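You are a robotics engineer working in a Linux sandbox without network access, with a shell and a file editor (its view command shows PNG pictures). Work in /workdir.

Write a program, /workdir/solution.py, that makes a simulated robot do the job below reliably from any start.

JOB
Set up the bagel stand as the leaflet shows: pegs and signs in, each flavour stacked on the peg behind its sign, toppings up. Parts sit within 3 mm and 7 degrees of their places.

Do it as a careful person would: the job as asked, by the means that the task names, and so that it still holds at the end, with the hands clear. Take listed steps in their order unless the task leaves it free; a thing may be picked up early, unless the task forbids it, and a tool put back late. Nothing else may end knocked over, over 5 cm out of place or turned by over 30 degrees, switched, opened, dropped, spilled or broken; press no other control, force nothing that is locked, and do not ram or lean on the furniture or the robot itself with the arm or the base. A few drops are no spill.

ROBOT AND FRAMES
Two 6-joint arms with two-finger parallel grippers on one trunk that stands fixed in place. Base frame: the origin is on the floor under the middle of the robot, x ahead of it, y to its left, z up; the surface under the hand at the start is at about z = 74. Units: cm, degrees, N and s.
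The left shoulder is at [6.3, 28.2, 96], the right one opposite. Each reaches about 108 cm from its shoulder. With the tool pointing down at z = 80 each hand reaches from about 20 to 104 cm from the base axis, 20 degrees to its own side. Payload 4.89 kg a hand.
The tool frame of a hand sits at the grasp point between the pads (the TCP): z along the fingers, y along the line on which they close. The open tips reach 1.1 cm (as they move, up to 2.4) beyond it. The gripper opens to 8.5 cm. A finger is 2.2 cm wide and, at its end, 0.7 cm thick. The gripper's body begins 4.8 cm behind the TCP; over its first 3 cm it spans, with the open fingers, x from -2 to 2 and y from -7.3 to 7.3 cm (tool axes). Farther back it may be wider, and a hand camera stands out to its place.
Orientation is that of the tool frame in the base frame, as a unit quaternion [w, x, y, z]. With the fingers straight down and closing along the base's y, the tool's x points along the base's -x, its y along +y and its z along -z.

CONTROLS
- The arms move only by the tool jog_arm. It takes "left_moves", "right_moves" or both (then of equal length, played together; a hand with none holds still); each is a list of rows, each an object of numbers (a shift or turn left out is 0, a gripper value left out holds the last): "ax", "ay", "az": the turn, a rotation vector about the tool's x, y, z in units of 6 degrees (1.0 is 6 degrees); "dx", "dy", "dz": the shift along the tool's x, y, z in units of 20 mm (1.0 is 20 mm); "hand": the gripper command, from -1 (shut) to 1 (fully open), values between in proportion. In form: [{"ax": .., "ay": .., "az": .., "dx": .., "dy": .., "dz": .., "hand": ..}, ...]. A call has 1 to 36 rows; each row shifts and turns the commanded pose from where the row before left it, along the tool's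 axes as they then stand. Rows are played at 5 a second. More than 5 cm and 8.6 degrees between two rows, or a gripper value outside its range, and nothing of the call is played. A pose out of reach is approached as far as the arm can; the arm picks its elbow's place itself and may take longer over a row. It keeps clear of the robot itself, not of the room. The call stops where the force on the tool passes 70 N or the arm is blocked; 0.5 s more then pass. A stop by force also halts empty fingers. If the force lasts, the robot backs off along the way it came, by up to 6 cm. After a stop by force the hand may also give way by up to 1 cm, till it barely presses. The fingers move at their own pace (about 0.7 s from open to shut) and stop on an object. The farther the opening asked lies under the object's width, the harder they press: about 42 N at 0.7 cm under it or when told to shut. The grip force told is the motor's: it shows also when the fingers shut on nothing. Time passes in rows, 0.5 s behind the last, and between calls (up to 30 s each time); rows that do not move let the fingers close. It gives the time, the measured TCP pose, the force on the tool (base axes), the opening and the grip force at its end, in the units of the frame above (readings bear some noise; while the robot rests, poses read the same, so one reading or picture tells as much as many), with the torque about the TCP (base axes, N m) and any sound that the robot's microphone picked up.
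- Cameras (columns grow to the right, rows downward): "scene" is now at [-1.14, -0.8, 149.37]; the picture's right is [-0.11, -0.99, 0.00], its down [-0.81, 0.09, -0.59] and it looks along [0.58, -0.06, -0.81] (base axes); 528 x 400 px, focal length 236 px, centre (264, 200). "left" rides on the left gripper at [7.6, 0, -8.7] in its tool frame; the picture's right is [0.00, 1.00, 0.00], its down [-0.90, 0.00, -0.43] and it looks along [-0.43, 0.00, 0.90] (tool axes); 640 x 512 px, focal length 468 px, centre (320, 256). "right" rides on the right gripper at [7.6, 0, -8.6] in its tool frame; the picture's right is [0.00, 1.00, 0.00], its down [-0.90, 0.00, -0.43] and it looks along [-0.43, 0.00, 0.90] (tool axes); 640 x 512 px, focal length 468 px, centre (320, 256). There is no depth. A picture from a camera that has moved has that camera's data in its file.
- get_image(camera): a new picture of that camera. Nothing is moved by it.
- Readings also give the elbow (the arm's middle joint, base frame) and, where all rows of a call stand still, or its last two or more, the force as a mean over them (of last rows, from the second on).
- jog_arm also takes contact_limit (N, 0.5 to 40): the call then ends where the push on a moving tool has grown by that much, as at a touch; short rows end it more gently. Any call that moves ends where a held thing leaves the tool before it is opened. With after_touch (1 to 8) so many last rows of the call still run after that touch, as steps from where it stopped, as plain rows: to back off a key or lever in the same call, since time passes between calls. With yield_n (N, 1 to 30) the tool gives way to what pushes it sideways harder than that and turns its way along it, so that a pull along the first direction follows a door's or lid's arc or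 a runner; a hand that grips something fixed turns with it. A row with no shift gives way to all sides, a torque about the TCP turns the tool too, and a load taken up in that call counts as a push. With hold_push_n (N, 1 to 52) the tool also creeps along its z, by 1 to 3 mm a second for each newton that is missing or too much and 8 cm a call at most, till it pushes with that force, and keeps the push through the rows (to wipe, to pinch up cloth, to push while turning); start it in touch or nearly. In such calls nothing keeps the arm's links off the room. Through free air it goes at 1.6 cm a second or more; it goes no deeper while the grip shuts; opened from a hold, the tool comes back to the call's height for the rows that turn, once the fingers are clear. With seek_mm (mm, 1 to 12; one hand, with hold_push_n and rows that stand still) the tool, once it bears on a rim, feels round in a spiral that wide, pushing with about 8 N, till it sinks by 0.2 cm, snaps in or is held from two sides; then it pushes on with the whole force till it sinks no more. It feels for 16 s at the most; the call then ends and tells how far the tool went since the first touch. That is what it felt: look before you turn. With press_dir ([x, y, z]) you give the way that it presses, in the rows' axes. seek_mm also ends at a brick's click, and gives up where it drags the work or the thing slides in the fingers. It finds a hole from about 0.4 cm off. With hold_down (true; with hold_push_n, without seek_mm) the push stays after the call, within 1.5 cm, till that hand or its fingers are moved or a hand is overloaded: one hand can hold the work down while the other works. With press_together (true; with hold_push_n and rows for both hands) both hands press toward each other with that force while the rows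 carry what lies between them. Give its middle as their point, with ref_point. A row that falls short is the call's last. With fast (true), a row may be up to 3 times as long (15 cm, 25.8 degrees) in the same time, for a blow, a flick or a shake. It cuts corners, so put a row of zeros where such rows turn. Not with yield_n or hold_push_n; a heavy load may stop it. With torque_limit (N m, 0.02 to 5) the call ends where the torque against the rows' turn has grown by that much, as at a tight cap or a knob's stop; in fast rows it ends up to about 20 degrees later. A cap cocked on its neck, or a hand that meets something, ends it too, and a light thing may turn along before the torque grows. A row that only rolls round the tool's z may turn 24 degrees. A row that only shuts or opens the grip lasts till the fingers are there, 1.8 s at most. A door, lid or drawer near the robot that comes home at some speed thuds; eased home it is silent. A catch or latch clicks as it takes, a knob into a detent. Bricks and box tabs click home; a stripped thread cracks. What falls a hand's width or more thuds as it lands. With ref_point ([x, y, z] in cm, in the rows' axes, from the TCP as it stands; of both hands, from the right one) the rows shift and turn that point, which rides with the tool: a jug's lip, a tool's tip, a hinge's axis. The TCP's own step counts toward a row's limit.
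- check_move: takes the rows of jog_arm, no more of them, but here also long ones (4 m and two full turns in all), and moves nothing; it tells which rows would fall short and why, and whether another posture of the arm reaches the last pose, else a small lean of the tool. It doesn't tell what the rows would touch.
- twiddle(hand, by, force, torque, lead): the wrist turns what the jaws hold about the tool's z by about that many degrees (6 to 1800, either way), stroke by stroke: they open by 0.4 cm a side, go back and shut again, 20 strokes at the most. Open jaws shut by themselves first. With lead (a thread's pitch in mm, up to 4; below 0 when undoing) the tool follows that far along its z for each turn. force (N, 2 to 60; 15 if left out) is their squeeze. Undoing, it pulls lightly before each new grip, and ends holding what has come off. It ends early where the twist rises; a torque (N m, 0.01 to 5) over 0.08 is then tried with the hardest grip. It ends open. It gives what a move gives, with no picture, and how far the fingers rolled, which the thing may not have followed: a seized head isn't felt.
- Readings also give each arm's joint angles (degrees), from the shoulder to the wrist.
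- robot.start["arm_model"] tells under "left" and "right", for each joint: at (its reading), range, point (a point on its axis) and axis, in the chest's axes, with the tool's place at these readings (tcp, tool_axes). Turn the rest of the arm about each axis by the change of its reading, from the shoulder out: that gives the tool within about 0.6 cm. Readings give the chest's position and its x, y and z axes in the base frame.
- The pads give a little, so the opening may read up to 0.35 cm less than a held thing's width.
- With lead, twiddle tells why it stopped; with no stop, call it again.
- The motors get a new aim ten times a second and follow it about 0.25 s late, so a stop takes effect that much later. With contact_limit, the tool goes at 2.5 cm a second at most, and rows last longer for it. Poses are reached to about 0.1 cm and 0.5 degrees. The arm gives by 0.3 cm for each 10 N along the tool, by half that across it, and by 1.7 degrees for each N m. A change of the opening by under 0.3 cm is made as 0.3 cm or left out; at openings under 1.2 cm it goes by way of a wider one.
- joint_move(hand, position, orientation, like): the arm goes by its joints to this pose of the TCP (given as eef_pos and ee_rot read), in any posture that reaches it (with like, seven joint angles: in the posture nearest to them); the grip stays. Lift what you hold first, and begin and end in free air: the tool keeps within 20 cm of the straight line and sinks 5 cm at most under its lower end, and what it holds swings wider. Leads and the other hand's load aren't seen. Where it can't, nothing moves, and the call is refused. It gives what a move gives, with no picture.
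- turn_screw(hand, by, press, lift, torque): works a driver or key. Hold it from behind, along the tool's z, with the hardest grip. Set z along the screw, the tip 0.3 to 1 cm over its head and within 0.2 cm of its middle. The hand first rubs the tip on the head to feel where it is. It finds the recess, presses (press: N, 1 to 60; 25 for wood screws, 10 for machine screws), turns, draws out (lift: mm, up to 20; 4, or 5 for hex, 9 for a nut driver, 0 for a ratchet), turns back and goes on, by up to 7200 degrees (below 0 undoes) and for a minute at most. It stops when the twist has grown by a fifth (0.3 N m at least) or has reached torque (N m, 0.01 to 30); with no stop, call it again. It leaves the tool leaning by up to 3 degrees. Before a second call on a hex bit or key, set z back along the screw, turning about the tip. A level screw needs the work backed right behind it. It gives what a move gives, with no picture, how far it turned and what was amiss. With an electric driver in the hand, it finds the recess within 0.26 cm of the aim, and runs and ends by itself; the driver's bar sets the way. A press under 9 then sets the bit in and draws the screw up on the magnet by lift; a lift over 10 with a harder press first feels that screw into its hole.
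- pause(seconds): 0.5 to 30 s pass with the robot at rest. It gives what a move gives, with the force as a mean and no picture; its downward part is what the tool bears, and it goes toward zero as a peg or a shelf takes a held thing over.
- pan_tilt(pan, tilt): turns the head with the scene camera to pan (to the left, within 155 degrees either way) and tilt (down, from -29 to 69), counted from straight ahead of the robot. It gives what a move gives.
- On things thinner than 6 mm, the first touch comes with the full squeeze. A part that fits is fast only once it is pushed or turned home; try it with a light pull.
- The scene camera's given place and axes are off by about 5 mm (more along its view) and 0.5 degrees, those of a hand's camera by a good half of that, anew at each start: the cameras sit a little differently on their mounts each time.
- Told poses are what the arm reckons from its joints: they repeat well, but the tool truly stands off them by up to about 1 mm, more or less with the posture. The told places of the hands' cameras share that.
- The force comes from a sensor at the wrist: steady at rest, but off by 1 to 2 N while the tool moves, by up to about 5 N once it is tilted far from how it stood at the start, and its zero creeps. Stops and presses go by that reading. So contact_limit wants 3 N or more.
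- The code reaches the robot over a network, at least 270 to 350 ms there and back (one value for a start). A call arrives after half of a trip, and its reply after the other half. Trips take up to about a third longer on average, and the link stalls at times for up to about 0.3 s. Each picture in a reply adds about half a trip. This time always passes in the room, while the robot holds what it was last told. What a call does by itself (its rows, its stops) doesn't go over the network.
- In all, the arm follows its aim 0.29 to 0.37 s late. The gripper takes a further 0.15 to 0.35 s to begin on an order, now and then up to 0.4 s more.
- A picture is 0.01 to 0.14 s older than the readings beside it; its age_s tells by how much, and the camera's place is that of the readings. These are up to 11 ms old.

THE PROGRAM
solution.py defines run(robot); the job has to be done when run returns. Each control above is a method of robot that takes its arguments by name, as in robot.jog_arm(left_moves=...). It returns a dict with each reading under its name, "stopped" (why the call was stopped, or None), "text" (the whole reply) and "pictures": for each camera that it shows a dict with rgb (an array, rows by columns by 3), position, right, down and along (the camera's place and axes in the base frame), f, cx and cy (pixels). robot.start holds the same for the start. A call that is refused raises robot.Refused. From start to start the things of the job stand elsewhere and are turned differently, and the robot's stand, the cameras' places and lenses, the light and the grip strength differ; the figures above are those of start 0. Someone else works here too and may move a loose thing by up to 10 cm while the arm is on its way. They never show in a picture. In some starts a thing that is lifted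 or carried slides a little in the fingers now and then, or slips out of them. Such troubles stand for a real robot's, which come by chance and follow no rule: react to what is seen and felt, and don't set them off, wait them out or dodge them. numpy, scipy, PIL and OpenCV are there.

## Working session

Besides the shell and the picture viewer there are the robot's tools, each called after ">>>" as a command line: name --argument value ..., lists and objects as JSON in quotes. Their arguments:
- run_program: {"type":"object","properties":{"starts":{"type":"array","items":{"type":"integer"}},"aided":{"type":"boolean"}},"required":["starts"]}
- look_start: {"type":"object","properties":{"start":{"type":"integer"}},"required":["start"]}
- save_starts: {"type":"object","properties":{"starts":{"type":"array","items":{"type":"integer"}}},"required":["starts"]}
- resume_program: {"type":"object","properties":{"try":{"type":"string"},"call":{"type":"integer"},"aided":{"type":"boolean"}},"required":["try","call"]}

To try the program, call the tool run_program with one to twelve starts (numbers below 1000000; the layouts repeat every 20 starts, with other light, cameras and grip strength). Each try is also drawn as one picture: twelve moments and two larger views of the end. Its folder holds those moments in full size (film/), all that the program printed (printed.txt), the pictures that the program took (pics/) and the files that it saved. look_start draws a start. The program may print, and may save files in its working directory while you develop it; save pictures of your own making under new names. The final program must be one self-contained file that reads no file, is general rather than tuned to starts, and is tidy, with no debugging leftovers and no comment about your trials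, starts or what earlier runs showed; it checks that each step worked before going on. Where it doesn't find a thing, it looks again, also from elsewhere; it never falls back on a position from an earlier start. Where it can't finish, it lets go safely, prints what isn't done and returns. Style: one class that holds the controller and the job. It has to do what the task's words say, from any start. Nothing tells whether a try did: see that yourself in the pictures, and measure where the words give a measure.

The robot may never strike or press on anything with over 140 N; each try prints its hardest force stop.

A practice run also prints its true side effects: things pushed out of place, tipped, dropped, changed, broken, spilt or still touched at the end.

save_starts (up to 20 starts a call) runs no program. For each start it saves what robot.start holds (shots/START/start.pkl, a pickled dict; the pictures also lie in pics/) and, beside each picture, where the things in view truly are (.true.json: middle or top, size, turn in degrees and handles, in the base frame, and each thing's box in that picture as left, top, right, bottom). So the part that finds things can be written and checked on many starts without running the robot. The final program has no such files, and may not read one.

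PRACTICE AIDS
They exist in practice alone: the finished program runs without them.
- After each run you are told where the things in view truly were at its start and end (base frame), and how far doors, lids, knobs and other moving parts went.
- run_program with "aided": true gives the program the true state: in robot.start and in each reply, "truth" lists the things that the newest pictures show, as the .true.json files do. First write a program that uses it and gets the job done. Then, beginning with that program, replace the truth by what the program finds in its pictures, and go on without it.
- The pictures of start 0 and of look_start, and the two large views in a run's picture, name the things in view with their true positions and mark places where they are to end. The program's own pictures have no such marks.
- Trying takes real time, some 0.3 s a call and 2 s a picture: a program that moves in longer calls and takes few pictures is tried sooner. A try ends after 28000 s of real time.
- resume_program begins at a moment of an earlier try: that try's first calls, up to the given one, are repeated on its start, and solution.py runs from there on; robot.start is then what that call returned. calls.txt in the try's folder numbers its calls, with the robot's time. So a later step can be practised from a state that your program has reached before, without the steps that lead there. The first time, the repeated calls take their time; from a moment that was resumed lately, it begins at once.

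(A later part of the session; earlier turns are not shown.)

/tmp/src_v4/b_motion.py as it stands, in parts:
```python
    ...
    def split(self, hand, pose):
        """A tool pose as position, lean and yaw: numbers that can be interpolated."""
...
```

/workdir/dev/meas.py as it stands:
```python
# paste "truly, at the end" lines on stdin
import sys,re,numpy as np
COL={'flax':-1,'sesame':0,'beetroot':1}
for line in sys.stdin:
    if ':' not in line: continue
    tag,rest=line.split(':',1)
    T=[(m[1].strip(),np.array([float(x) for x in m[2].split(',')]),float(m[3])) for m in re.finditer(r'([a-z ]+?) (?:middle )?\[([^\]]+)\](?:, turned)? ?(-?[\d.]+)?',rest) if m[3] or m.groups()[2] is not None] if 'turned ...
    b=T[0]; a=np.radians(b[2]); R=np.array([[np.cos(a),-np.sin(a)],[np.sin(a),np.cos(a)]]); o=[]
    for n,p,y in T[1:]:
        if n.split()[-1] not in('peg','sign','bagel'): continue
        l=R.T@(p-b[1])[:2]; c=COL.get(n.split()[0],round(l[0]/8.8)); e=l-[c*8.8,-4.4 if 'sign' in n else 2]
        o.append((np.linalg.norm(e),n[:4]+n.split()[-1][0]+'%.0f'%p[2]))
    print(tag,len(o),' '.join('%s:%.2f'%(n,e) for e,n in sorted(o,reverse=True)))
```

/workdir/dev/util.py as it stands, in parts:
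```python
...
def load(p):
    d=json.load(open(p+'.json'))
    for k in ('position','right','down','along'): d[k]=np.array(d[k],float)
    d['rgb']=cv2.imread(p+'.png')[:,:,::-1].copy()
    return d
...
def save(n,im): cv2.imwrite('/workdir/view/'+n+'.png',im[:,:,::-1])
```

>>> run_program --starts '[314,315,316,317,318,319,320,321,322,323,324,325]'

```text
start 314: the program ran to its end; ended at 889 s after 418 calls; force stops 0; side effects: none; picture: runs/035_start314/film.png
truly, at the start (base frame, cm): marble stand base middle [49.7, -6.2, 75.3], turned 141.0 degrees; short peg middle [73.4, -6.5, 79.2], turned -77.0 degrees; flax sign middle [71.1, -16.3, 76.9], turned -77.0 degrees; flax bagel middle [81.0, 20.5, 75.4], turned -76.0 degrees; flax bagel middle [66.4, 25.0, 75.4], turned -6.0 degrees; flax bagel middle [70.9, -33.9, 75.4], turned 30.0 degrees; long peg middle [75.4, -15.3, 80.2], turned -77.0 degrees; sesame sign middle [67.1, 1.3, 76.9], turned -77.0 degrees; sesame bagel middle [64.1, 16.2, 75.4], turned -51.0 degrees; sesame bagel middle [74.8, 27.2, 75.4], turned 19.0 degrees; sesame bagel middle [62.7, -31.1, 75.4], turned 55.0 degrees; sesame bagel middle [55.9, -37.0, 75.4], turned 125.0 degrees; short peg middle [71.4, 2.3, 79.2], turned -77.0 degrees; beetroot sign middle [69.1, -7.5, 76.9], turned -77.0 degrees; beetroot bagel middle [72.6, 18.5, 75.4], turned -26.0 degrees; beetroot bagel middle [54.5, -28.1, 75.4], turned 10.0 degrees
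truly, at the end (base frame, cm): marble stand base middle [49.7, -6.2, 75.3], turned 141.0 degrees; short peg middle [41.7, -2.2, 79.6], turned -74.0 degrees; flax sign middle [59.3, -8.3, 77.3], turned 141.0 degrees; flax bagel middle [55.2, -13.2, 79.6], turned -77.0 degrees; flax bagel middle [55.2, -13.3, 77.6], turned 16.0 degrees; flax bagel middle [55.1, -13.2, 81.6], turned 28.0 degrees; long peg middle [48.5, -7.7, 80.6], turned -79.0 degrees; sesame sign middle [52.5, -2.7, 77.3], turned 141.0 degrees; sesame bagel middle [48.5, -7.7, 77.6], turned -121.0 degrees; sesame bagel middle [48.5, -7.7, 79.6], turned 24.0 degrees; sesame bagel middle [48.5, -7.6, 83.6], turned 59.0 degrees; sesame bagel middle [48.5, -7.6, 81.6], turned 128.0 degrees; short peg middle [55.3, -13.2, 79.6], turned -79.0 degrees; beetroot sign middle [45.7, 2.8, 77.3], turned 141.0 degrees; beetroot bagel middle [41.8, -2.2, 77.6], turned -18.0 degrees; beetroot bagel middle [41.7, -2.1, 79.6], turned 10.0 degrees
The bagel stand is set up.

start 315: the program ran to its end; ended at 887 s after 427 calls; force stops 0; side effects: none; picture: runs/035_start315/film.png
truly, at the start (base frame, cm): marble stand base middle [43.3, 4.3, 75.3], turned -12.0 degrees; short peg middle [69.6, -3.1, 79.2], turned -80.0 degrees; flax sign middle [66.9, -12.8, 76.9], turned -80.0 degrees; flax bagel middle [65.9, 26.5, 75.4], turned -83.0 degrees; flax bagel middle [52.0, 32.9, 75.4], turned -13.0 degrees; flax bagel middle [62.7, -23.3, 75.4], turned 55.0 degrees; long peg middle [71.2, -12.0, 80.2], turned -80.0 degrees; sesame sign middle [63.6, 4.9, 76.9], turned -80.0 degrees; sesame bagel middle [48.6, 24.5, 75.4], turned -58.0 degrees; sesame bagel middle [60.6, 34.0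, 75.4], turned 12.0 degrees; sesame bagel middle [54.0, -24.2, 75.4], turned 80.0 degrees; sesame bagel middle [50.3, -32.4, 75.4], turned 150.0 degrees; short peg middle [67.9, 5.7, 79.2], turned -80.0 degrees; beetroot sign middle [65.2, -3.9, 76.9], turned -80.0 degrees; beetroot bagel middle [57.3, 25.6, 75.4], turned -33.0 degrees; beetroot bagel middle [45.3, -24.9, 75.4], turned 35.0 degrees
truly, at the end (base frame, cm): marble stand base middle [43.3, 4.3, 75.3], turned -12.0 degrees; short peg middle [52.3, 4.4, 79.6], turned -75.0 degrees; flax sign middle [33.8, 1.8, 77.3], turned -12.0 degrees; flax bagel middle [35.1, 8.2, 77.6], turned -70.0 degrees; flax bagel middle [35.2, 8.2, 79.6], turned -5.0 degrees; flax bagel middle [35.1, 8.1, 81.6], turned 102.0 degrees; long peg middle [43.8, 6.3, 80.6], turned -78.0 degrees; sesame sign middle [42.5, -0.1, 77.3], turned -12.0 degrees; sesame bagel middle [43.7, 6.2, 77.6], turned -53.0 degrees; sesame bagel middle [43.7, 6.4, 79.6], turned 16.0 degrees; sesame bagel middle [43.8, 6.3, 83.6], turned 88.0 degrees; sesame bagel middle [43.8, 6.3, 81.6], turned 155.0 degrees; short peg middle [35.2, 8.1, 79.6], turned -84.0 degrees; beetroot sign middle [51.1, -1.9, 77.3], turned -12.0 degrees; beetroot bagel middle [52.3, 4.5, 77.6], turned -40.0 degrees; beetroot bagel middle [52.4, 4.4, 79.6], turned 41.0 degrees
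The bagel stand is set up.

start 316: the program ran to its end; ended at 878 s after 409 calls; force stops 0; side effects: none; picture: runs/035_start316/film.png
truly, at the start (base frame, cm): marble stand base middle [34.3, -6.0, 75.3], turned 141.0 degrees; short peg middle [61.1, -3.2, 79.2], turned -104.0 degrees; flax sign middle [54.6, -10.8, 76.9], turned -104.0 degrees; flax bagel middle [56.5, 18.5, 75.4], turned -93.0 degrees; flax bagel middle [43.9, 27.1, 75.4], turned -23.0 degrees; flax bagel middle [68.8, -25.3, 75.4], turned 56.0 degrees; long peg middle [58.9, -11.9, 80.2], turned -104.0 degrees; sesame sign middle [59.0, 6.6, 76.9], turned -104.0 degrees; sesame bagel middle [39.2, 19.4, 75.4], turned -68.0 degrees; sesame bagel middle [52.5, 26.7, 75.4], turned 2.0 degrees; sesame bagel middle [60.1, -26.2, 75.4], turned 81.0 degrees; sesame bagel middle [56.5, -34.4, 75.4], turned 151.0 degrees; short peg middle [63.3, 5.6, 79.2], turned -104.0 degrees; beetroot sign middle [56.8, -2.1, 76.9], turned -104.0 degrees; beetroot bagel middle [47.8, 19.1, 75.4], turned -43.0 degrees; beetroot bagel middle [51.4, -27.0, 75.4], turned 36.0 degrees
truly, at the end (base frame, cm): marble stand base middle [34.3, -6.0, 75.3], turned 141.0 degrees; short peg middle [26.2, -2.0, 79.6], turned -105.0 degrees; flax sign middle [44.0, -8.1, 77.3], turned 141.0 degrees; flax bagel middle [40.0, -13.0, 77.6], turned -104.0 degrees; flax bagel middle [39.8, -13.1, 79.6], turned -30.0 degrees; flax bagel middle [39.8, -13.0, 81.6], turned 72.0 degrees; long peg middle [33.1, -7.6, 80.6], turned -109.0 degrees; sesame sign middle [37.1, -2.6, 77.3], turned 141.0 degrees; sesame bagel middle [33.0, -7.5, 77.6], turned -42.0 degrees; sesame bagel middle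 [33.1, -7.6, 79.6], turned 9.0 degrees; sesame bagel middle [33.1, -7.6, 83.6], turned 78.0 degrees; sesame bagel middle [33.1, -7.6, 81.6], turned 152.0 degrees; short peg middle [39.9, -13.1, 79.6], turned -106.0 degrees; beetroot sign middle [30.3, 3.0, 77.3], turned 141.0 degrees; beetroot bagel middle [26.2, -2.1, 77.6], turned -44.0 degrees; beetroot bagel middle [26.3, -2.0, 81.6], turned 58.0 degrees
The bagel stand is set up.

start 317: the program ran to its end; ended at 784 s after 407 calls; force stops 0; side effects: none; picture: runs/035_start317/film.png
truly, at the start (base frame, cm): marble stand base middle [42.7, 1.4, 75.3], turned -142.0 degrees; short peg middle [69.0, 2.4, 79.2], turned -86.0 degrees; flax sign middle [65.2, -6.8, 76.9], turned -86.0 degrees; flax bagel middle [70.7, 22.5, 75.4], turned -87.0 degrees; flax bagel middle [57.2, 29.8, 75.4], turned -17.0 degrees; flax bagel middle [69.4, -21.5, 75.4], turned 70.0 degrees; long peg middle [69.6, -6.5, 80.2], turned -86.0 degrees; sesame sign middle [63.9, 11.1, 76.9], turned -86.0 degrees; sesame bagel middle [53.3, 21.7, 75.4], turned -62.0 degrees; sesame bagel middle [65.9, 30.3, 75.4], turned 8.0 degrees; sesame bagel middle [61.2, -24.6, 75.4], turned 95.0 degrees; sesame bagel middle [59.8, -33.4, 75.4], turned 165.0 degrees; short peg middle [68.3, 11.4, 79.2], turned -86.0 degrees; beetroot sign middle [64.6, 2.1, 76.9], turned -86.0 degrees; beetroot bagel middle [62.0, 22.2, 75.4], turned -37.0 degrees; beetroot bagel middle [53.1, -27.5, 75.4], turned 50.0 degrees
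truly, at the end (base frame, cm): marble stand base middle [42.7, 1.4, 75.3], turned -142.0 degrees; short peg middle [36.9, -5.6, 79.6], turned -88.0 degrees; flax sign middle [47.0, 10.3, 77.3], turned -142.0 degrees; flax bagel middle [50.9, 5.1, 77.6], turned -32.0 degrees; flax bagel middle [50.9, 5.3, 79.6], turned -13.0 degrees; flax bagel middle [51.0, 5.3, 81.6], turned 90.0 degrees; long peg middle [43.9, -0.2, 80.6], turned -83.0 degrees; sesame sign middle [40.0, 4.9, 77.3], turned -143.0 degrees; sesame bagel middle [43.8, -0.1, 77.6], turned -85.0 degrees; sesame bagel middle [44.0, -0.1, 79.6], turned 14.0 degrees; sesame bagel middle [43.9, -0.2, 83.6], turned 131.0 degrees; sesame bagel middle [43.9, -0.2, 81.6], turned -152.0 degrees; short peg middle [50.8, 5.1, 79.6], turned -83.0 degrees; beetroot sign middle [33.0, -0.5, 77.3], turned -142.0 degrees; beetroot bagel middle [37.0, -5.5, 77.6], turned -47.0 degrees; beetroot bagel middle [37.0, -5.4, 79.6], turned 56.0 degrees
The bagel stand is set up.

start 318: the program ran to its end; ended at 900 s after 428 calls; force stops 0; side effects: none; picture: runs/035_start318/film.png
truly, at the start (base frame, cm): marble stand base middle [50.6, -8.3, 75.3], turned 178.0 degrees; short peg middle [79.8, -3.3, 79.2], turned -90.0 degrees; flax sign middle [75.4, -12.4, 76.9], turned -90.0 degrees; flax bagel middle [71.6, 23.6, 75.4], turned -77.0 degrees; flax bagel middle [57.1, 28.3, 75.4], turned -7.0 degrees; flax bagel middle [70.9, -25.9, 75.4], turned 52.0 degrees; long peg middle [79.8, -12.3, 80.2], turned -90.0 degrees; sesame sign middle [75.3, 5.6, 76.9], turned -90.0 degrees; sesame bagel middle [54.7, 19.6, 75.4], turned -52.0 degrees; sesame bagel middle [65.5, 30.4, 75.4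], turned 18.0 degrees; sesame bagel middle [62.2, -26.4, 75.4], turned 77.0 degrees; sesame bagel middle [58.1, -34.4, 75.4], turned 147.0 degrees; short peg middle [79.7, 5.7, 79.2], turned -90.0 degrees; beetroot sign middle [75.4, -3.4, 76.9], turned -90.0 degrees; beetroot bagel middle [63.2, 21.7, 75.4], turned -27.0 degrees; beetroot bagel middle [53.5, -26.6, 75.4], turned 32.0 degrees
truly, at the end (base frame, cm): marble stand base middle [50.6, -8.3, 75.3], turned 178.0 degrees; short peg middle [41.8, -9.9, 79.6], turned -87.0 degrees; flax sign middle [59.6, -4.3, 77.3], turned 177.0 degrees; flax bagel middle [59.3, -10.7, 77.6], turned -94.0 degrees; flax bagel middle [59.4, -10.6, 79.6], turned -6.0 degrees; flax bagel middle [59.3, -10.7, 81.6], turned 45.0 degrees; long peg middle [50.6, -10.3, 80.6], turned -87.0 degrees; sesame sign middle [50.8, -4.1, 77.3], turned 178.0 degrees; sesame bagel middle [50.4, -10.4, 77.6], turned -49.0 degrees; sesame bagel middle [50.5, -10.3, 79.6], turned 24.0 degrees; sesame bagel middle [50.6, -10.4, 83.6], turned 70.0 degrees; sesame bagel middle [50.5, -10.4, 81.6], turned 143.0 degrees; short peg middle [59.4, -10.7, 79.6], turned -93.0 degrees; beetroot sign middle [42.0, -3.6, 77.3], turned 178.0 degrees; beetroot bagel middle [41.8, -9.9, 77.6], turned -55.0 degrees; beetroot bagel middle [41.9, -10.0, 79.6], turned 27.0 degrees
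The bagel stand is set up.

start 319: the program ran to its end; ended at 783 s after 418 calls; force stops 0; side effects: none; picture: runs/035_start319/film.png
truly, at the start (base frame, cm): marble stand base middle [48.9, -4.6, 75.3], turned -104.0 degrees; short peg middle [66.7, -6.8, 79.2], turned -93.0 degrees; flax sign middle [61.8, -15.5, 76.9], turned -93.0 degrees; flax bagel middle [71.5, 18.0, 75.4], turned -92.0 degrees; flax bagel middle [58.7, 26.4, 75.4], turned -22.0 degrees; flax bagel middle [70.4, -32.3, 75.4], turned 36.0 degrees; long peg middle [66.2, -15.8, 80.2], turned -93.0 degrees; sesame sign middle [62.9, 2.5, 76.9], turned -93.0 degrees; sesame bagel middle [54.1, 18.7, 75.4], turned -67.0 degrees; sesame bagel middle [67.4, 26.2, 75.4], turned 3.0 degrees; sesame bagel middle [61.9, -30.3, 75.4], turned 61.0 degrees; sesame bagel middle [55.8, -36.8, 75.4], turned 131.0 degrees; short peg middle [67.3, 2.2, 79.2], turned -93.0 degrees; beetroot sign middle [62.3, -6.5, 76.9], turned -93.0 degrees; beetroot bagel middle [62.8, 18.5, 75.4], turned -42.0 degrees; beetroot bagel middle [53.5, -28.1, 75.4], turned 16.0 degrees
truly, at the end (base frame, cm): marble stand base middle [48.9, -4.6, 75.3], turned -104.0 degrees; short peg middle [48.8, -13.7, 79.6], turned -94.0 degrees; flax sign middle [46.7, 4.9, 77.3], turned -104.0 degrees; flax bagel middle [53.0, 3.4, 79.6], turned -115.0 degrees; flax bagel middle [53.0, 3.4, 77.6], turned -19.0 degrees; flax bagel middle [53.0, 3.4, 81.6], turned 33.0 degrees; long peg middle [50.8, -5.2, 80.6], turned -94.0 degrees; sesame sign middle [44.7, -3.5, 77.3], turned -104.0 degrees; sesame bagel middle [50.8, -5.1, 77.6], turned -59.0 degrees; sesame bagel middle [51.0, -5.1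, 79.6], turned -7.0 degrees; sesame bagel middle [50.9, -5.1, 83.6], turned 63.0 degrees; sesame bagel middle [50.9, -5.1, 81.6], turned 126.0 degrees; short peg middle [52.9, 3.5, 79.6], turned -95.0 degrees; beetroot sign middle [42.6, -12.0, 77.3], turned -104.0 degrees; beetroot bagel middle [48.8, -13.7, 77.6], turned -35.0 degrees; beetroot bagel middle [48.7, -13.6, 79.6], turned 14.0 degrees
The bagel stand is set up.

start 320: the program ran to its end; ended at 807 s after 425 calls; force stops 0; side effects: none; picture: runs/035_start320/film.png
truly, at the start (base frame, cm): marble stand base middle [48.8, -6.0, 75.3], turned -84.0 degrees; short peg middle [65.7, -4.5, 79.2], turned -86.0 degrees; flax sign middle [62.0, -13.8, 76.9], turned -86.0 degrees; flax bagel middle [55.9, 19.8, 75.4], turned -86.0 degrees; flax bagel middle [42.3, 26.7, 75.4], turned -16.0 degrees; flax bagel middle [64.8, -27.9, 75.4], turned 62.0 degrees; long peg middle [66.4, -13.5, 80.2], turned -86.0 degrees; sesame sign middle [60.7, 4.2, 76.9], turned -86.0 degrees; sesame bagel middle [38.5, 18.5, 75.4], turned -61.0 degrees; sesame bagel middle [50.9, 27.4, 75.4], turned 9.0 degrees; sesame bagel middle [56.3, -29.9, 75.4], turned 87.0 degrees; sesame bagel middle [53.6, -38.4, 75.4], turned 157.0 degrees; short peg middle [65.1, 4.5, 79.2], turned -86.0 degrees; beetroot sign middle [61.4, -4.8, 76.9], turned -86.0 degrees; beetroot bagel middle [47.2, 19.2, 75.4], turned -36.0 degrees; beetroot bagel middle [47.7, -31.6, 75.4], turned 42.0 degrees
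truly, at the end (base frame, cm): marble stand base middle [48.8, -6.0, 75.3], turned -84.0 degrees; flax sign middle [43.5, 2.3, 77.3], turned -84.0 degrees; flax bagel middle [49.9, 2.9, 77.6], turned -84.0 degrees; flax bagel middle [49.7, 3.0, 79.6], turned -19.0 degrees; flax bagel middle [49.9, 3.0, 81.6], turned 57.0 degrees; long peg middle [50.8, -5.8, 80.6], turned -88.0 degrees; sesame sign middle [44.4, -6.5, 77.3], turned -84.0 degrees; sesame bagel middle [50.8, -5.8, 77.6], turned -40.0 degrees; sesame bagel middle [50.8, -5.7, 79.6], turned 10.0 degrees; sesame bagel middle [50.8, -5.7, 81.6], turned 123.0 degrees; sesame bagel middle [50.7, -5.7, 83.6], turned -172.0 degrees; short peg middle [49.8, 2.9, 79.6], turned -83.0 degrees; beetroot sign middle [45.4, -15.3, 77.3], turned -83.0 degrees; beetroot bagel middle [51.7, -14.5, 77.6], turned -36.0 degrees; beetroot bagel middle [51.8, -14.4, 81.6], turned 47.0 degrees; beetroot bagel middle [51.7, -14.4, 79.6], turned 136.0 degrees
The bagel stand is set up.

start 321: the program ran to its end; ended at 891 s after 438 calls; force stops 0; side effects: none; picture: runs/035_start321/film.png
truly, at the start (base frame, cm): marble stand base middle [46.4, -3.2, 75.3], turned -176.0 degrees; short peg middle [68.3, 0.5, 79.2], turned -90.0 degrees; flax sign middle [63.9, -8.5, 76.9], turned -90.0 degrees; flax bagel middle [64.0, 22.3, 75.4], turned -117.0 degrees; flax bagel middle [55.9, 35.3, 75.4], turned -47.0 degrees; flax bagel middle [63.2, -21.4, 75.4], turned 70.0 degrees; long peg middle [68.3, -8.5, 80.2], turned -90.0 degrees; sesame sign middle [63.9, 9.5, 76.9], turned -90.0 degrees; sesame bagel middle [48.5, 30.1, 75.4], turned -92.0 degrees; sesame bagel middle [63.7, 31.5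, 75.4], turned -22.0 degrees; sesame bagel middle [55.1, -24.4, 75.4], turned 95.0 degrees; sesame bagel middle [53.6, -33.3, 75.4], turned 165.0 degrees; short peg middle [68.3, 9.5, 79.2], turned -90.0 degrees; beetroot sign middle [63.9, 0.5, 76.9], turned -90.0 degrees; beetroot bagel middle [56.3, 26.3, 75.4], turned -67.0 degrees; beetroot bagel middle [46.8, -27.3, 75.4], turned 50.0 degrees
truly, at the end (base frame, cm): marble stand base middle [46.4, -3.3, 75.3], turned -176.0 degrees; short peg middle [37.8, -5.8, 79.6], turned -94.0 degrees; flax sign middle [54.9, 1.7, 77.3], turned -176.0 degrees; flax bagel middle [55.4, -4.6, 77.6], turned -114.0 degrees; flax bagel middle [55.3, -4.6, 79.6], turned -84.0 degrees; flax bagel middle [55.4, -4.7, 81.6], turned 63.0 degrees; long peg middle [46.6, -5.3, 80.6], turned -86.0 degrees; sesame sign middle [46.0, 1.2, 77.3], turned -177.0 degrees; sesame bagel middle [46.6, -5.3, 77.6], turned -85.0 degrees; sesame bagel middle [46.6, -5.2, 79.6], turned -20.0 degrees; sesame bagel middle [46.6, -5.3, 83.6], turned 121.0 degrees; sesame bagel middle [46.6, -5.3, 81.6], turned -170.0 degrees; short peg middle [55.3, -4.6, 79.6], turned -94.0 degrees; beetroot sign middle [37.4, 0.6, 77.3], turned -177.0 degrees; beetroot bagel middle [37.9, -5.8, 77.6], turned -90.0 degrees; beetroot bagel middle [37.8, -5.9, 79.6], turned 46.0 degrees
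The bagel stand is set up.

start 322: the program ran to its end; ended at 787 s after 415 calls; force stops 0; side effects: none; picture: runs/035_start322/film.png
truly, at the start (base frame, cm): marble stand base middle [50.1, -9.7, 75.3], turned -95.0 degrees; short peg middle [68.2, -12.6, 79.2], turned -96.0 degrees; flax sign middle [62.9, -21.1, 76.9], turned -96.0 degrees; flax bagel middle [62.6, 11.8, 75.4], turned -117.0 degrees; flax bagel middle [54.6, 24.7, 75.4], turned -47.0 degrees; flax bagel middle [58.0, -35.1, 75.4], turned 49.0 degrees; long peg middle [67.2, -21.5, 80.2], turned -96.0 degrees; sesame sign middle [64.7, -3.2, 76.9], turned -96.0 degrees; sesame bagel middle [47.1, 19.7, 75.4], turned -92.0 degrees; sesame bagel middle [62.4, 20.9, 75.4], turned -22.0 degrees; sesame bagel middle [49.3, -35.1, 75.4], turned 74.0 degrees; sesame bagel middle [44.8, -42.8, 75.4], turned 144.0 degrees; short peg middle [69.1, -3.6, 79.2], turned -96.0 degrees; beetroot sign middle [63.8, -12.1, 76.9], turned -96.0 degrees; beetroot bagel middle [54.9, 15.8, 75.4], turned -67.0 degrees; beetroot bagel middle [40.6, -34.8, 75.4], turned 29.0 degrees
truly, at the end (base frame, cm): marble stand base middle [50.1, -9.7, 75.3], turned -95.0 degrees; flax sign middle [46.5, -0.5, 77.3], turned -95.0 degrees; flax bagel middle [52.8, -1.1, 79.6], turned -126.0 degrees; flax bagel middle [52.9, -1.1, 77.6], turned -45.0 degrees; flax bagel middle [52.9, -1.1, 81.6], turned 65.0 degrees; long peg middle [52.2, -9.8, 80.6], turned -90.0 degrees; sesame sign middle [45.8, -9.4, 77.3], turned -95.0 degrees; sesame bagel middle [52.1, -9.8, 79.6], turned -117.0 degrees; sesame bagel middle [52.1, -9.9, 77.6], turned -19.0 degrees; sesame bagel middle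 [52.1, -9.8, 81.6], turned 68.0 degrees; sesame bagel middle [52.2, -9.9, 83.6], turned 169.0 degrees; short peg middle [52.8, -1.1, 79.6], turned -95.0 degrees; beetroot sign middle [45.1, -18.1, 77.3], turned -95.0 degrees; beetroot bagel middle [51.4, -18.7, 77.6], turned -63.0 degrees; beetroot bagel middle [51.4, -18.6, 79.6], turned 48.0 degrees; beetroot bagel middle [51.4, -18.6, 81.6], turned 133.0 degrees
The bagel stand is set up.

start 323: the program ran to its end; ended at 884 s after 443 calls; force stops 0; side effects: none; picture: runs/035_start323/film.png
truly, at the start (base frame, cm): marble stand base middle [51.0, -2.3, 75.3], turned -28.0 degrees; short peg middle [77.9, -9.0, 79.2], turned -111.0 degrees; flax sign middle [70.6, -15.9, 76.9], turned -111.0 degrees; flax bagel middle [78.9, 21.8, 75.4], turned -78.0 degrees; flax bagel middle [64.5, 26.9, 75.4], turned -8.0 degrees; flax bagel middle [72.5, -29.2, 75.4], turned 57.0 degrees; long peg middle [74.7, -17.5, 80.2], turned -111.0 degrees; sesame sign middle [77.0, 0.9, 76.9], turned -111.0 degrees; sesame bagel middle [61.9, 18.2, 75.4], turned -53.0 degrees; sesame bagel middle [73.0, 28.7, 75.4], turned 17.0 degrees; sesame bagel middle [63.9, -30.4, 75.4], turned 82.0 degrees; sesame bagel middle [60.4, -38.7, 75.4], turned 152.0 degrees; short peg middle [81.1, -0.6, 79.2], turned -111.0 degrees; beetroot sign middle [73.8, -7.5, 76.9], turned -111.0 degrees; beetroot bagel middle [70.4, 20.1, 75.4], turned -28.0 degrees; beetroot bagel middle [55.2, -31.3, 75.4], turned 37.0 degrees
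truly, at the end (base frame, cm): marble stand base middle [51.0, -2.3, 75.3], turned -28.0 degrees; short peg middle [59.8, -4.7, 79.6], turned -114.0 degrees; flax sign middle [41.2, -2.1, 77.3], turned -28.0 degrees; flax bagel middle [44.3, 3.6, 79.6], turned -74.0 degrees; flax bagel middle [44.2, 3.7, 77.6], turned -23.0 degrees; flax bagel middle [44.1, 3.6, 81.6], turned 59.0 degrees; long peg middle [52.0, -0.6, 80.6], turned -109.0 degrees; sesame sign middle [49.0, -6.1, 77.3], turned -28.0 degrees; sesame bagel middle [52.0, -0.5, 79.6], turned -56.0 degrees; sesame bagel middle [52.1, -0.7, 77.6], turned 13.0 degrees; sesame bagel middle [51.9, -0.6, 83.6], turned 80.0 degrees; sesame bagel middle [52.0, -0.6, 81.6], turned -165.0 degrees; beetroot sign middle [56.8, -10.3, 77.3], turned -28.0 degrees; beetroot bagel middle [59.8, -4.7, 77.6], turned -35.0 degrees; beetroot bagel middle [59.7, -4.7, 81.6], turned 32.0 degrees; beetroot bagel middle [59.7, -4.7, 79.6], turned 146.0 degrees
The bagel stand is set up.

start 324: the program ran to its end; ended at 933 s after 468 calls; force stops 0; side effects: none; picture: runs/035_start324/film.png
truly, at the start (base frame, cm): marble stand base middle [46.5, 0.8, 75.3], turned -3.0 degrees; short peg middle [73.7, 4.1, 79.2], turned -94.0 degrees; flax sign middle [68.7, -4.5, 76.9], turned -94.0 degrees; flax bagel middle [56.1, 24.1, 75.4], turned -103.0 degrees; flax bagel middle [45.1, 34.6, 75.4], turned -33.0 degrees; flax bagel middle [65.4, -23.6, 75.4], turned 68.0 degrees; long peg middle [73.1, -4.9, 80.2], turned -94.0 degrees; sesame sign middle [70.0, 13.4, 76.9], turned -94.0 degrees; sesame bagel middle [39.1, 27.9, 75.4], turned -78.0 degrees; sesame bagel middle [53.6, 32.8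, 75.4], turned -8.0 degrees; sesame bagel middle [57.2, -26.4, 75.4], turned 93.0 degrees; sesame bagel middle [55.4, -35.2, 75.4], turned 163.0 degrees; short peg middle [74.3, 13.1, 79.2], turned -94.0 degrees; beetroot sign middle [69.3, 4.4, 76.9], turned -94.0 degrees; beetroot bagel middle [47.7, 26.1, 75.4], turned -53.0 degrees; beetroot bagel middle [48.9, -29.1, 75.4], turned 48.0 degrees
truly, at the end (base frame, cm): marble stand base middle [46.5, 0.8, 75.3], turned -3.0 degrees; short peg middle [55.4, 2.3, 79.6], turned -98.0 degrees; flax sign middle [37.6, -3.1, 77.3], turned -3.0 degrees; flax bagel middle [37.7, 3.2, 77.6], turned -58.0 degrees; flax bagel middle [37.8, 3.2, 79.6], turned -56.0 degrees; flax bagel middle [37.8, 3.2, 81.6], turned 74.0 degrees; long peg middle [46.6, 2.8, 80.6], turned -93.0 degrees; sesame sign middle [46.4, -3.6, 77.3], turned -3.0 degrees; sesame bagel middle [46.7, 2.8, 77.6], turned -77.0 degrees; sesame bagel middle [46.7, 2.8, 79.6], turned -12.0 degrees; sesame bagel middle [46.6, 2.9, 83.6], turned 135.0 degrees; sesame bagel middle [46.6, 2.8, 81.6], turned -157.0 degrees; beetroot sign middle [55.1, -4.1, 77.3], turned -3.0 degrees; beetroot bagel middle [55.4, 2.3, 77.6], turned -58.0 degrees; beetroot bagel middle [55.3, 2.4, 79.6], turned 61.0 degrees; beetroot bagel middle [55.4, 2.4, 81.6], turned 160.0 degrees
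The bagel stand is set up.

start 325: the program ran to its end; ended at 791 s after 408 calls; force stops 0; side effects: none; picture: runs/035_start325/film.png
truly, at the start (base frame, cm): marble stand base middle [51.7, -10.4, 75.3], turned -93.0 degrees; short peg middle [72.8, -8.2, 79.2], turned -78.0 degrees; flax sign middle [70.4, -17.9, 76.9], turned -78.0 degrees; flax bagel middle [72.0, 16.3, 75.4], turned -77.0 degrees; flax bagel middle [57.5, 21.1, 75.4], turned -7.0 degrees; flax bagel middle [60.6, -31.2, 75.4], turned 75.0 degrees; long peg middle [74.7, -17.0, 80.2], turned -78.0 degrees; sesame sign middle [66.7, -0.3, 76.9], turned -78.0 degrees; sesame bagel middle [55.0, 12.4, 75.4], turned -52.0 degrees; sesame bagel middle [65.9, 23.1, 75.4], turned 18.0 degrees; sesame bagel middle [52.8, -35.0, 75.4], turned 100.0 degrees; sesame bagel middle [52.1, -44.0, 75.4], turned 170.0 degrees; short peg middle [71.0, 0.6, 79.2], turned -78.0 degrees; beetroot sign middle [68.5, -9.1, 76.9], turned -78.0 degrees; beetroot bagel middle [63.5, 14.4, 75.4], turned -27.0 degrees; beetroot bagel middle [44.9, -38.7, 75.4], turned 55.0 degrees
truly, at the end (base frame, cm): marble stand base middle [51.7, -10.4, 75.3], turned -93.0 degrees; short peg middle [53.3, -19.3, 79.6], turned -83.0 degrees; flax sign middle [47.7, -1.4, 77.3], turned -93.0 degrees; flax bagel middle [54.2, -1.6, 77.6], turned -88.0 degrees; flax bagel middle [54.1, -1.7, 79.6], turned -5.0 degrees; flax bagel middle [54.1, -1.7, 81.6], turned 84.0 degrees; long peg middle [53.7, -10.5, 80.6], turned -73.0 degrees; sesame sign middle [47.2, -10.2, 77.3], turned -93.0 degrees; sesame bagel middle [53.6, -10.5, 77.6], turned -41.0 degrees; sesame bagel middle [53.7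, -10.5, 79.6], turned 29.0 degrees; sesame bagel middle [53.6, -10.5, 81.6], turned 123.0 degrees; sesame bagel middle [53.6, -10.5, 83.6], turned 171.0 degrees; short peg middle [54.2, -1.7, 79.6], turned -78.0 degrees; beetroot sign middle [46.8, -18.9, 77.3], turned -93.0 degrees; beetroot bagel middle [53.2, -19.2, 77.6], turned -26.0 degrees; beetroot bagel middle [53.2, -19.2, 79.6], turned 55.0 degrees
The bagel stand is set up.
```

```bash
cd /workdir; ls runs/035_start314 runs/035_start314/film; python3 dev/meas.py <<'E'
314: marble stand base middle [49.7, -6.2, 75.3], turned 141.0 degrees; short peg middle [41.7, -2.2, 79.6], turned -74.0 degrees; flax sign middle [59.3, -8.3, 77.3], turned 141.0 degrees; flax bagel middle [55.2, -13.2, 79.6], turned -77.0 degrees; flax bagel middle [55.2, -13.3, 77.6], turned 16.0 degrees; flax bagel middle [55.1, -13.2, 81.6], turned 28.0 degrees; long peg middle [48.5, -7.7, 80.6], turned -79.0 degrees; sesame sign middle [52.5, -2.7, 77.3], turned 141.0 degrees; sesame bagel middle [48.5, -7.7, 77.6], turned -121.0 degrees; sesame bagel middle [48.5, -7.7, 79.6], turned 24.0 degrees; sesame bagel middle [48.5, -7.6, 83.6], turned 59.0 degrees; sesame bagel middle [48.5, -7.6, 81.6], turned 128.0 degrees; short peg middle [55.3, -13.2, 79.6], turned -79.0 degrees; beetroot sign middle [45.7, 2.8, 77.3], turned 141.0 degrees; beetroot bagel middle [41.8, -2.2, 77.6], turned -18.0 degrees; beetroot bagel middle [41.7, -2.1, 79.6], turned 10.0 degrees
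315: marble stand base middle [43.3, 4.3, 75.3], turned -12.0 degrees; short peg middle [52.3, 4.4, 79.6], turned -75.0 degrees; flax sign middle [33.8, 1.8, 77.3], turned -12.0 degrees; flax bagel middle [35.1, 8.2, 77.6], turned -70.0 degrees; flax bagel middle [35.2, 8.2, 79.6], turned -5.0 degrees; flax bagel middle [35.1, 8.1, 81.6], turned 102.0 degrees; long peg middle [43.8, 6.3, 80.6], turned -78.0 degrees; sesame sign middle [42.5, -0.1, 77.3], turned -12.0 degrees; sesame bagel middle [43.7, 6.2, 77.6], turned -53.0 degrees; sesame bagel middle [43.7, 6.4, 79.6], turned 16.0 degrees; sesame bagel middle [43.8, 6.3, 83.6], turned 88.0 degrees; sesame bagel middle [43.8, 6.3, 81.6], turned 155.0 degrees; short peg middle [35.2, 8.1, 79.6], turned -84.0 degrees; beetroot sign middle [51.1, -1.9, 77.3], turned -12.0 degrees; beetroot bagel middle [52.3, 4.5, 77.6], turned -40.0 degrees; beetroot bagel middle [52.4, 4.4, 79.6], turned 41.0 degrees
316: marble stand base middle [34.3, -6.0, 75.3], turned 141.0 degrees; short peg middle [26.2, -2.0, 79.6], turned -105.0 degrees; flax sign middle [44.0, -8.1, 77.3], turned 141.0 degrees; flax bagel middle [40.0, -13.0, 77.6], turned -104.0 degrees; flax bagel middle [39.8, -13.1, 79.6], turned -30.0 degrees; flax bagel middle [39.8, -13.0, 81.6], turned 72.0 degrees; long peg middle [33.1, -7.6, 80.6], turned -109.0 degrees; sesame sign middle [37.1, -2.6, 77.3], turned 141.0 degrees; sesame bagel middle [33.0, -7.5, 77.6], turned -42.0 degrees; sesame bagel middle [33.1, -7.6, 79.6], turned 9.0 degrees; sesame bagel middle [33.1, -7.6, 83.6], turned 78.0 degrees; sesame bagel middle [33.1, -7.6, 81.6], turned 152.0 degrees; short peg middle [39.9, -13.1, 79.6], turned -106.0 degrees; beetroot sign middle [30.3, 3.0,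 77.3], turned 141.0 degrees; beetroot bagel middle [26.2, -2.1, 77.6], turned -44.0 degrees; beetroot bagel middle [26.3, -2.0, 81.6], turned 58.0 degrees
317: marble stand base middle [42.7, 1.4, 75.3], turned -142.0 degrees; short peg middle [36.9, -5.6, 79.6], turned -88.0 degrees; flax sign middle [47.0, 10.3, 77.3], turned -142.0 degrees; flax bagel middle [50.9, 5.1, 77.6], turned -32.0 degrees; flax bagel middle [50.9, 5.3, 79.6], turned -13.0 degrees; flax bagel middle [51.0, 5.3, 81.6], turned 90.0 degrees; long peg middle [43.9, -0.2, 80.6], turned -83.0 degrees; sesame sign middle [40.0, 4.9, 77.3], turned -143.0 degrees; sesame bagel middle [43.8, -0.1, 77.6], turned -85.0 degrees; sesame bagel middle [44.0, -0.1, 79.6], turned 14.0 degrees; sesame bagel middle [43.9, -0.2, 83.6], turned 131.0 degrees; sesame bagel middle [43.9, -0.2, 81.6], turned -152.0 degrees; short peg middle [50.8, 5.1, 79.6], turned -83.0 degrees; beetroot sign middle [33.0, -0.5, 77.3], turned -142.0 degrees; beetroot bagel middle [37.0, -5.5, 77.6], turned -47.0 degrees; beetroot bagel middle [37.0, -5.4, 79.6], turned 56.0 degrees
318: marble stand base middle [50.6, -8.3, 75.3], turned 178.0 degrees; short peg middle [41.8, -9.9, 79.6], turned -87.0 degrees; flax sign middle [59.6, -4.3, 77.3], turned 177.0 degrees; flax bagel middle [59.3, -10.7, 77.6], turned -94.0 degrees; flax bagel middle [59.4, -10.6, 79.6], turned -6.0 degrees; flax bagel middle [59.3, -10.7, 81.6], turned 45.0 degrees; long peg middle [50.6, -10.3, 80.6], turned -87.0 degrees; sesame sign middle [50.8, -4.1, 77.3], turned 178.0 degrees; sesame bagel middle [50.4, -10.4, 77.6], turned -49.0 degrees; sesame bagel middle [50.5, -10.3, 79.6], turned 24.0 degrees; sesame bagel middle [50.6, -10.4, 83.6], turned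 70.0 degrees; sesame bagel middle [50.5, -10.4, 81.6], turned 143.0 degrees; short peg middle [59.4, -10.7, 79.6], turned -93.0 degrees; beetroot sign middle [42.0, -3.6, 77.3], turned 178.0 degrees; beetroot bagel middle [41.8, -9.9, 77.6], turned -55.0 degrees; beetroot bagel middle [41.9, -10.0, 79.6], turned 27.0 degrees
319: marble stand base middle [48.9, -4.6, 75.3], turned -104.0 degrees; short peg middle [48.8, -13.7, 79.6], turned -94.0 degrees; flax sign middle [46.7, 4.9, 77.3], turned -104.0 degrees; flax bagel middle [53.0, 3.4, 79.6], turned -115.0 degrees; flax bagel middle [53.0, 3.4, 77.6], turned -19.0 degrees; flax bagel middle [53.0, 3.4, 81.6], turned 33.0 degrees; long peg middle [50.8, -5.2, 80.6], turned -94.0 degrees; sesame sign middle [44.7, -3.5, 77.3], turned -104.0 degrees; sesame bagel middle [50.8, -5.1, 77.6], turned -59.0 degrees; sesame bagel middle [51.0, -5.1, 79.6], turned -7.0 degrees; sesame bagel middle [50.9, -5.1, 83.6], turned 63.0 degrees; sesame bagel middle [50.9, -5.1, 81.6], turned 126.0 degrees; short peg middle [52.9, 3.5, 79.6], turned -95.0 degrees; beetroot sign middle [42.6, -12.0, 77.3], turned -104.0 degrees; beetroot bagel middle [48.8, -13.7, 77.6], turned -35.0 degrees; beetroot bagel middle [48.7, -13.6, 79.6], turned 14.0 degrees
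320: marble stand base middle [48.8, -6.0, 75.3], turned -84.0 degrees; flax sign middle [43.5, 2.3, 77.3], turned -84.0 degrees; flax bagel middle [49.9, 2.9, 77.6], turned -84.0 degrees; flax bagel middle [49.7, 3.0, 79.6], turned -19.0 degrees; flax bagel middle [49.9, 3.0, 81.6], turned 57.0 degrees; long peg middle [50.8, -5.8, 80.6], turned -88.0 degrees; sesame sign middle [44.4, -6.5, 77.3], turned -84.0 degrees; sesame bagel middle [50.8, -5.8, 77.6], turned -40.0 degrees; sesame bagel middle [50.8, -5.7, 79.6], turned 10.0 degrees; sesame bagel middle [50.8, -5.7, 81.6], turned 123.0 degrees; sesame bagel middle [50.7, -5.7, 83.6], turned -172.0 degrees; short peg middle [49.8, 2.9, 79.6], turned -83.0 degrees; beetroot sign middle [45.4, -15.3, 77.3], turned -83.0 degrees; beetroot bagel middle [51.7, -14.5, 77.6], turned -36.0 degrees; beetroot bagel middle [51.8, -14.4, 81.6], turned 47.0 degrees; beetroot bagel middle [51.7, -14.4, 79.6], turned 136.0 degrees
321: marble stand base middle [46.4, -3.3, 75.3], turned -176.0 degrees; short peg middle [37.8, -5.8, 79.6], turned -94.0 degrees; flax sign middle [54.9, 1.7, 77.3], turned -176.0 degrees; flax bagel middle [55.4, -4.6, 77.6], turned -114.0 degrees; flax bagel middle [55.3, -4.6, 79.6], turned -84.0 degrees; flax bagel middle [55.4, -4.7, 81.6], turned 63.0 degrees; long peg middle [46.6, -5.3, 80.6], turned -86.0 degrees; sesame sign middle [46.0, 1.2, 77.3], turned -177.0 degrees; sesame bagel middle [46.6, -5.3, 77.6], turned -85.0 degrees; sesame bagel middle [46.6, -5.2, 79.6], turned -20.0 degrees; sesame bagel middle [46.6, -5.3, 83.6], turned 121.0 degrees; sesame bagel middle [46.6, -5.3, 81.6], turned -170.0 degrees; short peg middle [55.3, -4.6, 79.6], turned -94.0 degrees; beetroot sign middle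 [37.4, 0.6, 77.3], turned -177.0 degrees; beetroot bagel middle [37.9, -5.8, 77.6], turned -90.0 degrees; beetroot bagel middle [37.8, -5.9, 79.6], turned 46.0 degrees
322: marble stand base middle [50.1, -9.7, 75.3], turned -95.0 degrees; flax sign middle [46.5, -0.5, 77.3], turned -95.0 degrees; flax bagel middle [52.8, -1.1, 79.6], turned -126.0 degrees; flax bagel middle [52.9, -1.1, 77.6], turned -45.0 degrees; flax bagel middle [52.9, -1.1, 81.6], turned 65.0 degrees; long peg middle [52.2, -9.8, 80.6], turned -90.0 degrees; sesame sign middle [45.8, -9.4, 77.3], turned -95.0 degrees; sesame bagel middle [52.1, -9.8, 79.6], turned -117.0 degrees; sesame bagel middle [52.1, -9.9, 77.6], turned -19.0 degrees; sesame bagel middle [52.1, -9.8, 81.6], turned 68.0 degrees; sesame bagel middle [52.2, -9.9, 83.6], turned 169.0 degrees; short peg middle [52.8, -1.1, 79.6], turned -95.0 degrees; beetroot sign middle [45.1, -18.1, 77.3], turned -95.0 degrees; beetroot bagel middle [51.4, -18.7, 77.6], turned -63.0 degrees; beetroot bagel middle [51.4, -18.6, 79.6], turned 48.0 degrees; beetroot bagel middle [51.4, -18.6, 81.6], turned 133.0 degrees
323: marble stand base middle [51.0, -2.3, 75.3], turned -28.0 degrees; short peg middle [59.8, -4.7, 79.6], turned -114.0 degrees; flax sign middle [41.2, -2.1, 77.3], turned -28.0 degrees; flax bagel middle [44.3, 3.6, 79.6], turned -74.0 degrees; flax bagel middle [44.2, 3.7, 77.6], turned -23.0 degrees; flax bagel middle [44.1, 3.6, 81.6], turned 59.0 degrees; long peg middle [52.0, -0.6, 80.6], turned -109.0 degrees; sesame sign middle [49.0, -6.1, 77.3], turned -28.0 degrees; sesame bagel middle [52.0, -0.5, 79.6], turned -56.0 degrees; sesame bagel middle [52.1, -0.7, 77.6], turned 13.0 degrees; sesame bagel middle [51.9, -0.6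, 83.6], turned 80.0 degrees; sesame bagel middle [52.0, -0.6, 81.6], turned -165.0 degrees; beetroot sign middle [56.8, -10.3, 77.3], turned -28.0 degrees; beetroot bagel middle [59.8, -4.7, 77.6], turned -35.0 degrees; beetroot bagel middle [59.7, -4.7, 81.6], turned 32.0 degrees; beetroot bagel middle [59.7, -4.7, 79.6], turned 146.0 degrees
324: marble stand base middle [46.5, 0.8, 75.3], turned -3.0 degrees; short peg middle [55.4, 2.3, 79.6], turned -98.0 degrees; flax sign middle [37.6, -3.1, 77.3], turned -3.0 degrees; flax bagel middle [37.7, 3.2, 77.6], turned -58.0 degrees; flax bagel middle [37.8, 3.2, 79.6], turned -56.0 degrees; flax bagel middle [37.8, 3.2, 81.6], turned 74.0 degrees; long peg middle [46.6, 2.8, 80.6], turned -93.0 degrees; sesame sign middle [46.4, -3.6, 77.3], turned -3.0 degrees; sesame bagel middle [46.7, 2.8, 77.6], turned -77.0 degrees; sesame bagel middle [46.7, 2.8, 79.6], turned -12.0 degrees; sesame bagel middle [46.6, 2.9, 83.6], turned 135.0 degrees; sesame bagel middle [46.6, 2.8, 81.6], turned -157.0 degrees; beetroot sign middle [55.1, -4.1, 77.3], turned -3.0 degrees; beetroot bagel middle [55.4, 2.3, 77.6], turned -58.0 degrees; beetroot bagel middle [55.3, 2.4, 79.6], turned 61.0 degrees; beetroot bagel middle [55.4, 2.4, 81.6], turned 160.0 degrees
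325: marble stand base middle [51.7, -10.4, 75.3], turned -93.0 degrees; short peg middle [53.3, -19.3, 79.6], turned -83.0 degrees; flax sign middle [47.7, -1.4, 77.3], turned -93.0 degrees; flax bagel middle [54.2, -1.6, 77.6], turned -88.0 degrees; flax bagel middle [54.1, -1.7, 79.6], turned -5.0 degrees; flax bagel middle [54.1, -1.7, 81.6], turned 84.0 degrees; long peg middle [53.7, -10.5, 80.6], turned -73.0 degrees; sesame sign middle [47.2, -10.2, 77.3], turned -93.0 degrees; sesame bagel middle [53.6, -10.5, 77.6], turned -41.0 degrees; sesame bagel middle [53.7, -10.5, 79.6], turned 29.0 degrees; sesame bagel middle [53.6, -10.5, 81.6], turned 123.0 degrees; sesame bagel middle [53.6, -10.5, 83.6], turned 171.0 degrees; short peg middle [54.2, -1.7, 79.6], turned -78.0 degrees; beetroot sign middle [46.8, -18.9, 77.3], turned -93.0 degrees; beetroot bagel middle [53.2, -19.2, 77.6], turned -26.0 degrees; beetroot bagel middle [53.2, -19.2, 79.6], turned 55.0 degrees
E
cat > dev/ends.py <<'P'
import sys,glob,os,json,numpy as np,cv2
from PIL import Image
ims=[]
for d in sorted(glob.glob(f'/workdir/runs/{sys.argv[1]}*')):
    fs=sorted(glob.glob(d+'/pics/*.png'),key=lambda f:int(os.path.basename(f).split('_')[0]))
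    f=fs[int(sys.argv[2]) if len(sys.argv)>2 else -1]; im=np.array(Image.open(f).convert('RGB')); c=json.load(open(f[:-4]+'.json'))
    c=c.get('camera',c) if isinstance(c.get('camera'),dict) else c
    if c['down'][2]>0: im=im[::-1,::-1]
    im=np.ascontiguousarray(im[76:436,110:530]); cv2.putText(im,d.split('start')[-1],(5,25),0,0.8,(255,255,0),2); ims.append(im)
while len(ims)%4: ims.append(ims[0]*0)
Image.fromarray(np.vstack([np.hstack(ims[i:i+4]) for i in range(0,len(ims),4)])).save('/workdir/view/ends.png')
P
python3 dev/ends.py 035
```

```text
runs/035_start314:
calls.txt
film
film.png
pics
printed.txt
solution.py

runs/035_start314/film:
00_0s.png
01_31s.png
02_81s.png
03_106s.png
04_156s.png
05_203s.png
06_289s.png
07_357s.png
08_506s.png
09_625s.png
10_818s.png
11_889s.png
314 15 flaxb82:0.20 beetb78:0.20 sesab84:0.17 sesab82:0.17 beetb80:0.15 flaxb80:0.12 shorp80:0.10 shorp80:0.09 sesas77:0.09 beets77:0.08 flaxb78:0.08 sesab80:0.08 sesab78:0.08 longp81:0.08 flaxs77:0.02
315 15 sesas77:0.15 flaxb80:0.15 sesab80:0.14 beets77:0.13 flaxb78:0.11 sesab84:0.09 sesab82:0.09 longp81:0.09 shorp80:0.09 beetb80:0.08 beetb78:0.08 sesab78:0.06 shorp80:0.04 flaxs77:0.03 flaxb82:0.02
316 15 flaxb78:0.15 flaxb82:0.12 beetb82:0.10 flaxs77:0.09 beetb78:0.08 beets77:0.08 flaxb80:0.08 sesab84:0.07 sesab82:0.07 sesab80:0.07 longp81:0.07 sesab78:0.07 sesas77:0.04 shorp80:0.02 shorp80:0.02
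317 15 beetb80:0.19 shorp80:0.16 sesab78:0.15 flaxb82:0.15 flaxb78:0.15 sesab80:0.10 shorp80:0.10 beetb78:0.09 beets77:0.08 flaxs77:0.08 flaxb80:0.07 sesab84:0.04 sesab82:0.04 longp81:0.04 sesas77:0.03
318 15 sesas77:0.20 sesab78:0.16 beetb80:0.16 sesab84:0.12 shorp80:0.12 shorp80:0.11 beetb78:0.11 sesab82:0.11 flaxs77:0.10 flaxb82:0.10 flaxb78:0.10 flaxb80:0.08 longp81:0.07 beets77:0.04 sesab80:0.03
319 15 sesab80:0.16 beets77:0.12 longp81:0.12 flaxs77:0.12 shorp80:0.12 beetb78:0.12 shorp80:0.08 sesas77:0.08 flaxb82:0.06 flaxb80:0.06 flaxb78:0.06 sesab84:0.06 sesab82:0.06 sesab78:0.04 beetb80:0.03
320 15 flaxb80:0.17 beetb82:0.17 beetb80:0.14 sesab84:0.13 beets77:0.10 shorp80:0.09 sesab82:0.09 sesab80:0.09 flaxb78:0.07 flaxb82:0.05 sesas77:0.05 beetb78:0.04 sesab78:0.01 longp81:0.01 flaxs77:0.01
321 15 beetb78:0.18 beets77:0.15 sesas77:0.14 shorp80:0.12 flaxb78:0.12 sesab80:0.11 flaxb82:0.08 shorp80:0.08 flaxb80:0.08 sesab84:0.06 sesab82:0.06 sesab78:0.06 longp81:0.06 beetb80:0.04 flaxs77:0.03
322 15 beets77:0.15 longp81:0.13 sesas77:0.12 sesab84:0.11 beetb78:0.10 beetb82:0.09 beetb80:0.09 sesab82:0.07 sesab80:0.07 shorp80:0.06 flaxb80:0.06 flaxs77:0.05 flaxb82:0.04 flaxb78:0.04 sesab78:0.03
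323 15 sesab78:0.23 flaxb80:0.13 sesas77:0.11 flaxb78:0.11 shorp80:0.10 beetb78:0.10 beets77:0.10 sesab82:0.09 longp81:0.09 sesab84:0.08 sesab80:0.07 flaxb82:0.07 flaxs77:0.06 beetb82:0.04 beetb80:0.04
324 15 sesas77:0.13 flaxb78:0.13 flaxs77:0.12 beetb80:0.11 sesab84:0.10 sesab80:0.10 sesab78:0.10 beetb82:0.06 beets77:0.06 flaxb82:0.06 flaxb80:0.06 shorp80:0.04 beetb78:0.04 sesab82:0.01 longp81:0.01
325 15 flaxb78:0.12 sesas77:0.11 beetb80:0.10 beetb78:0.10 sesab84:0.10 sesab82:0.10 sesab78:0.10 beets77:0.07 flaxs77:0.07 shorp80:0.06 flaxb82:0.06 flaxb80:0.06 shorp80:0.05 sesab80:0.01 longp81:0.01
```

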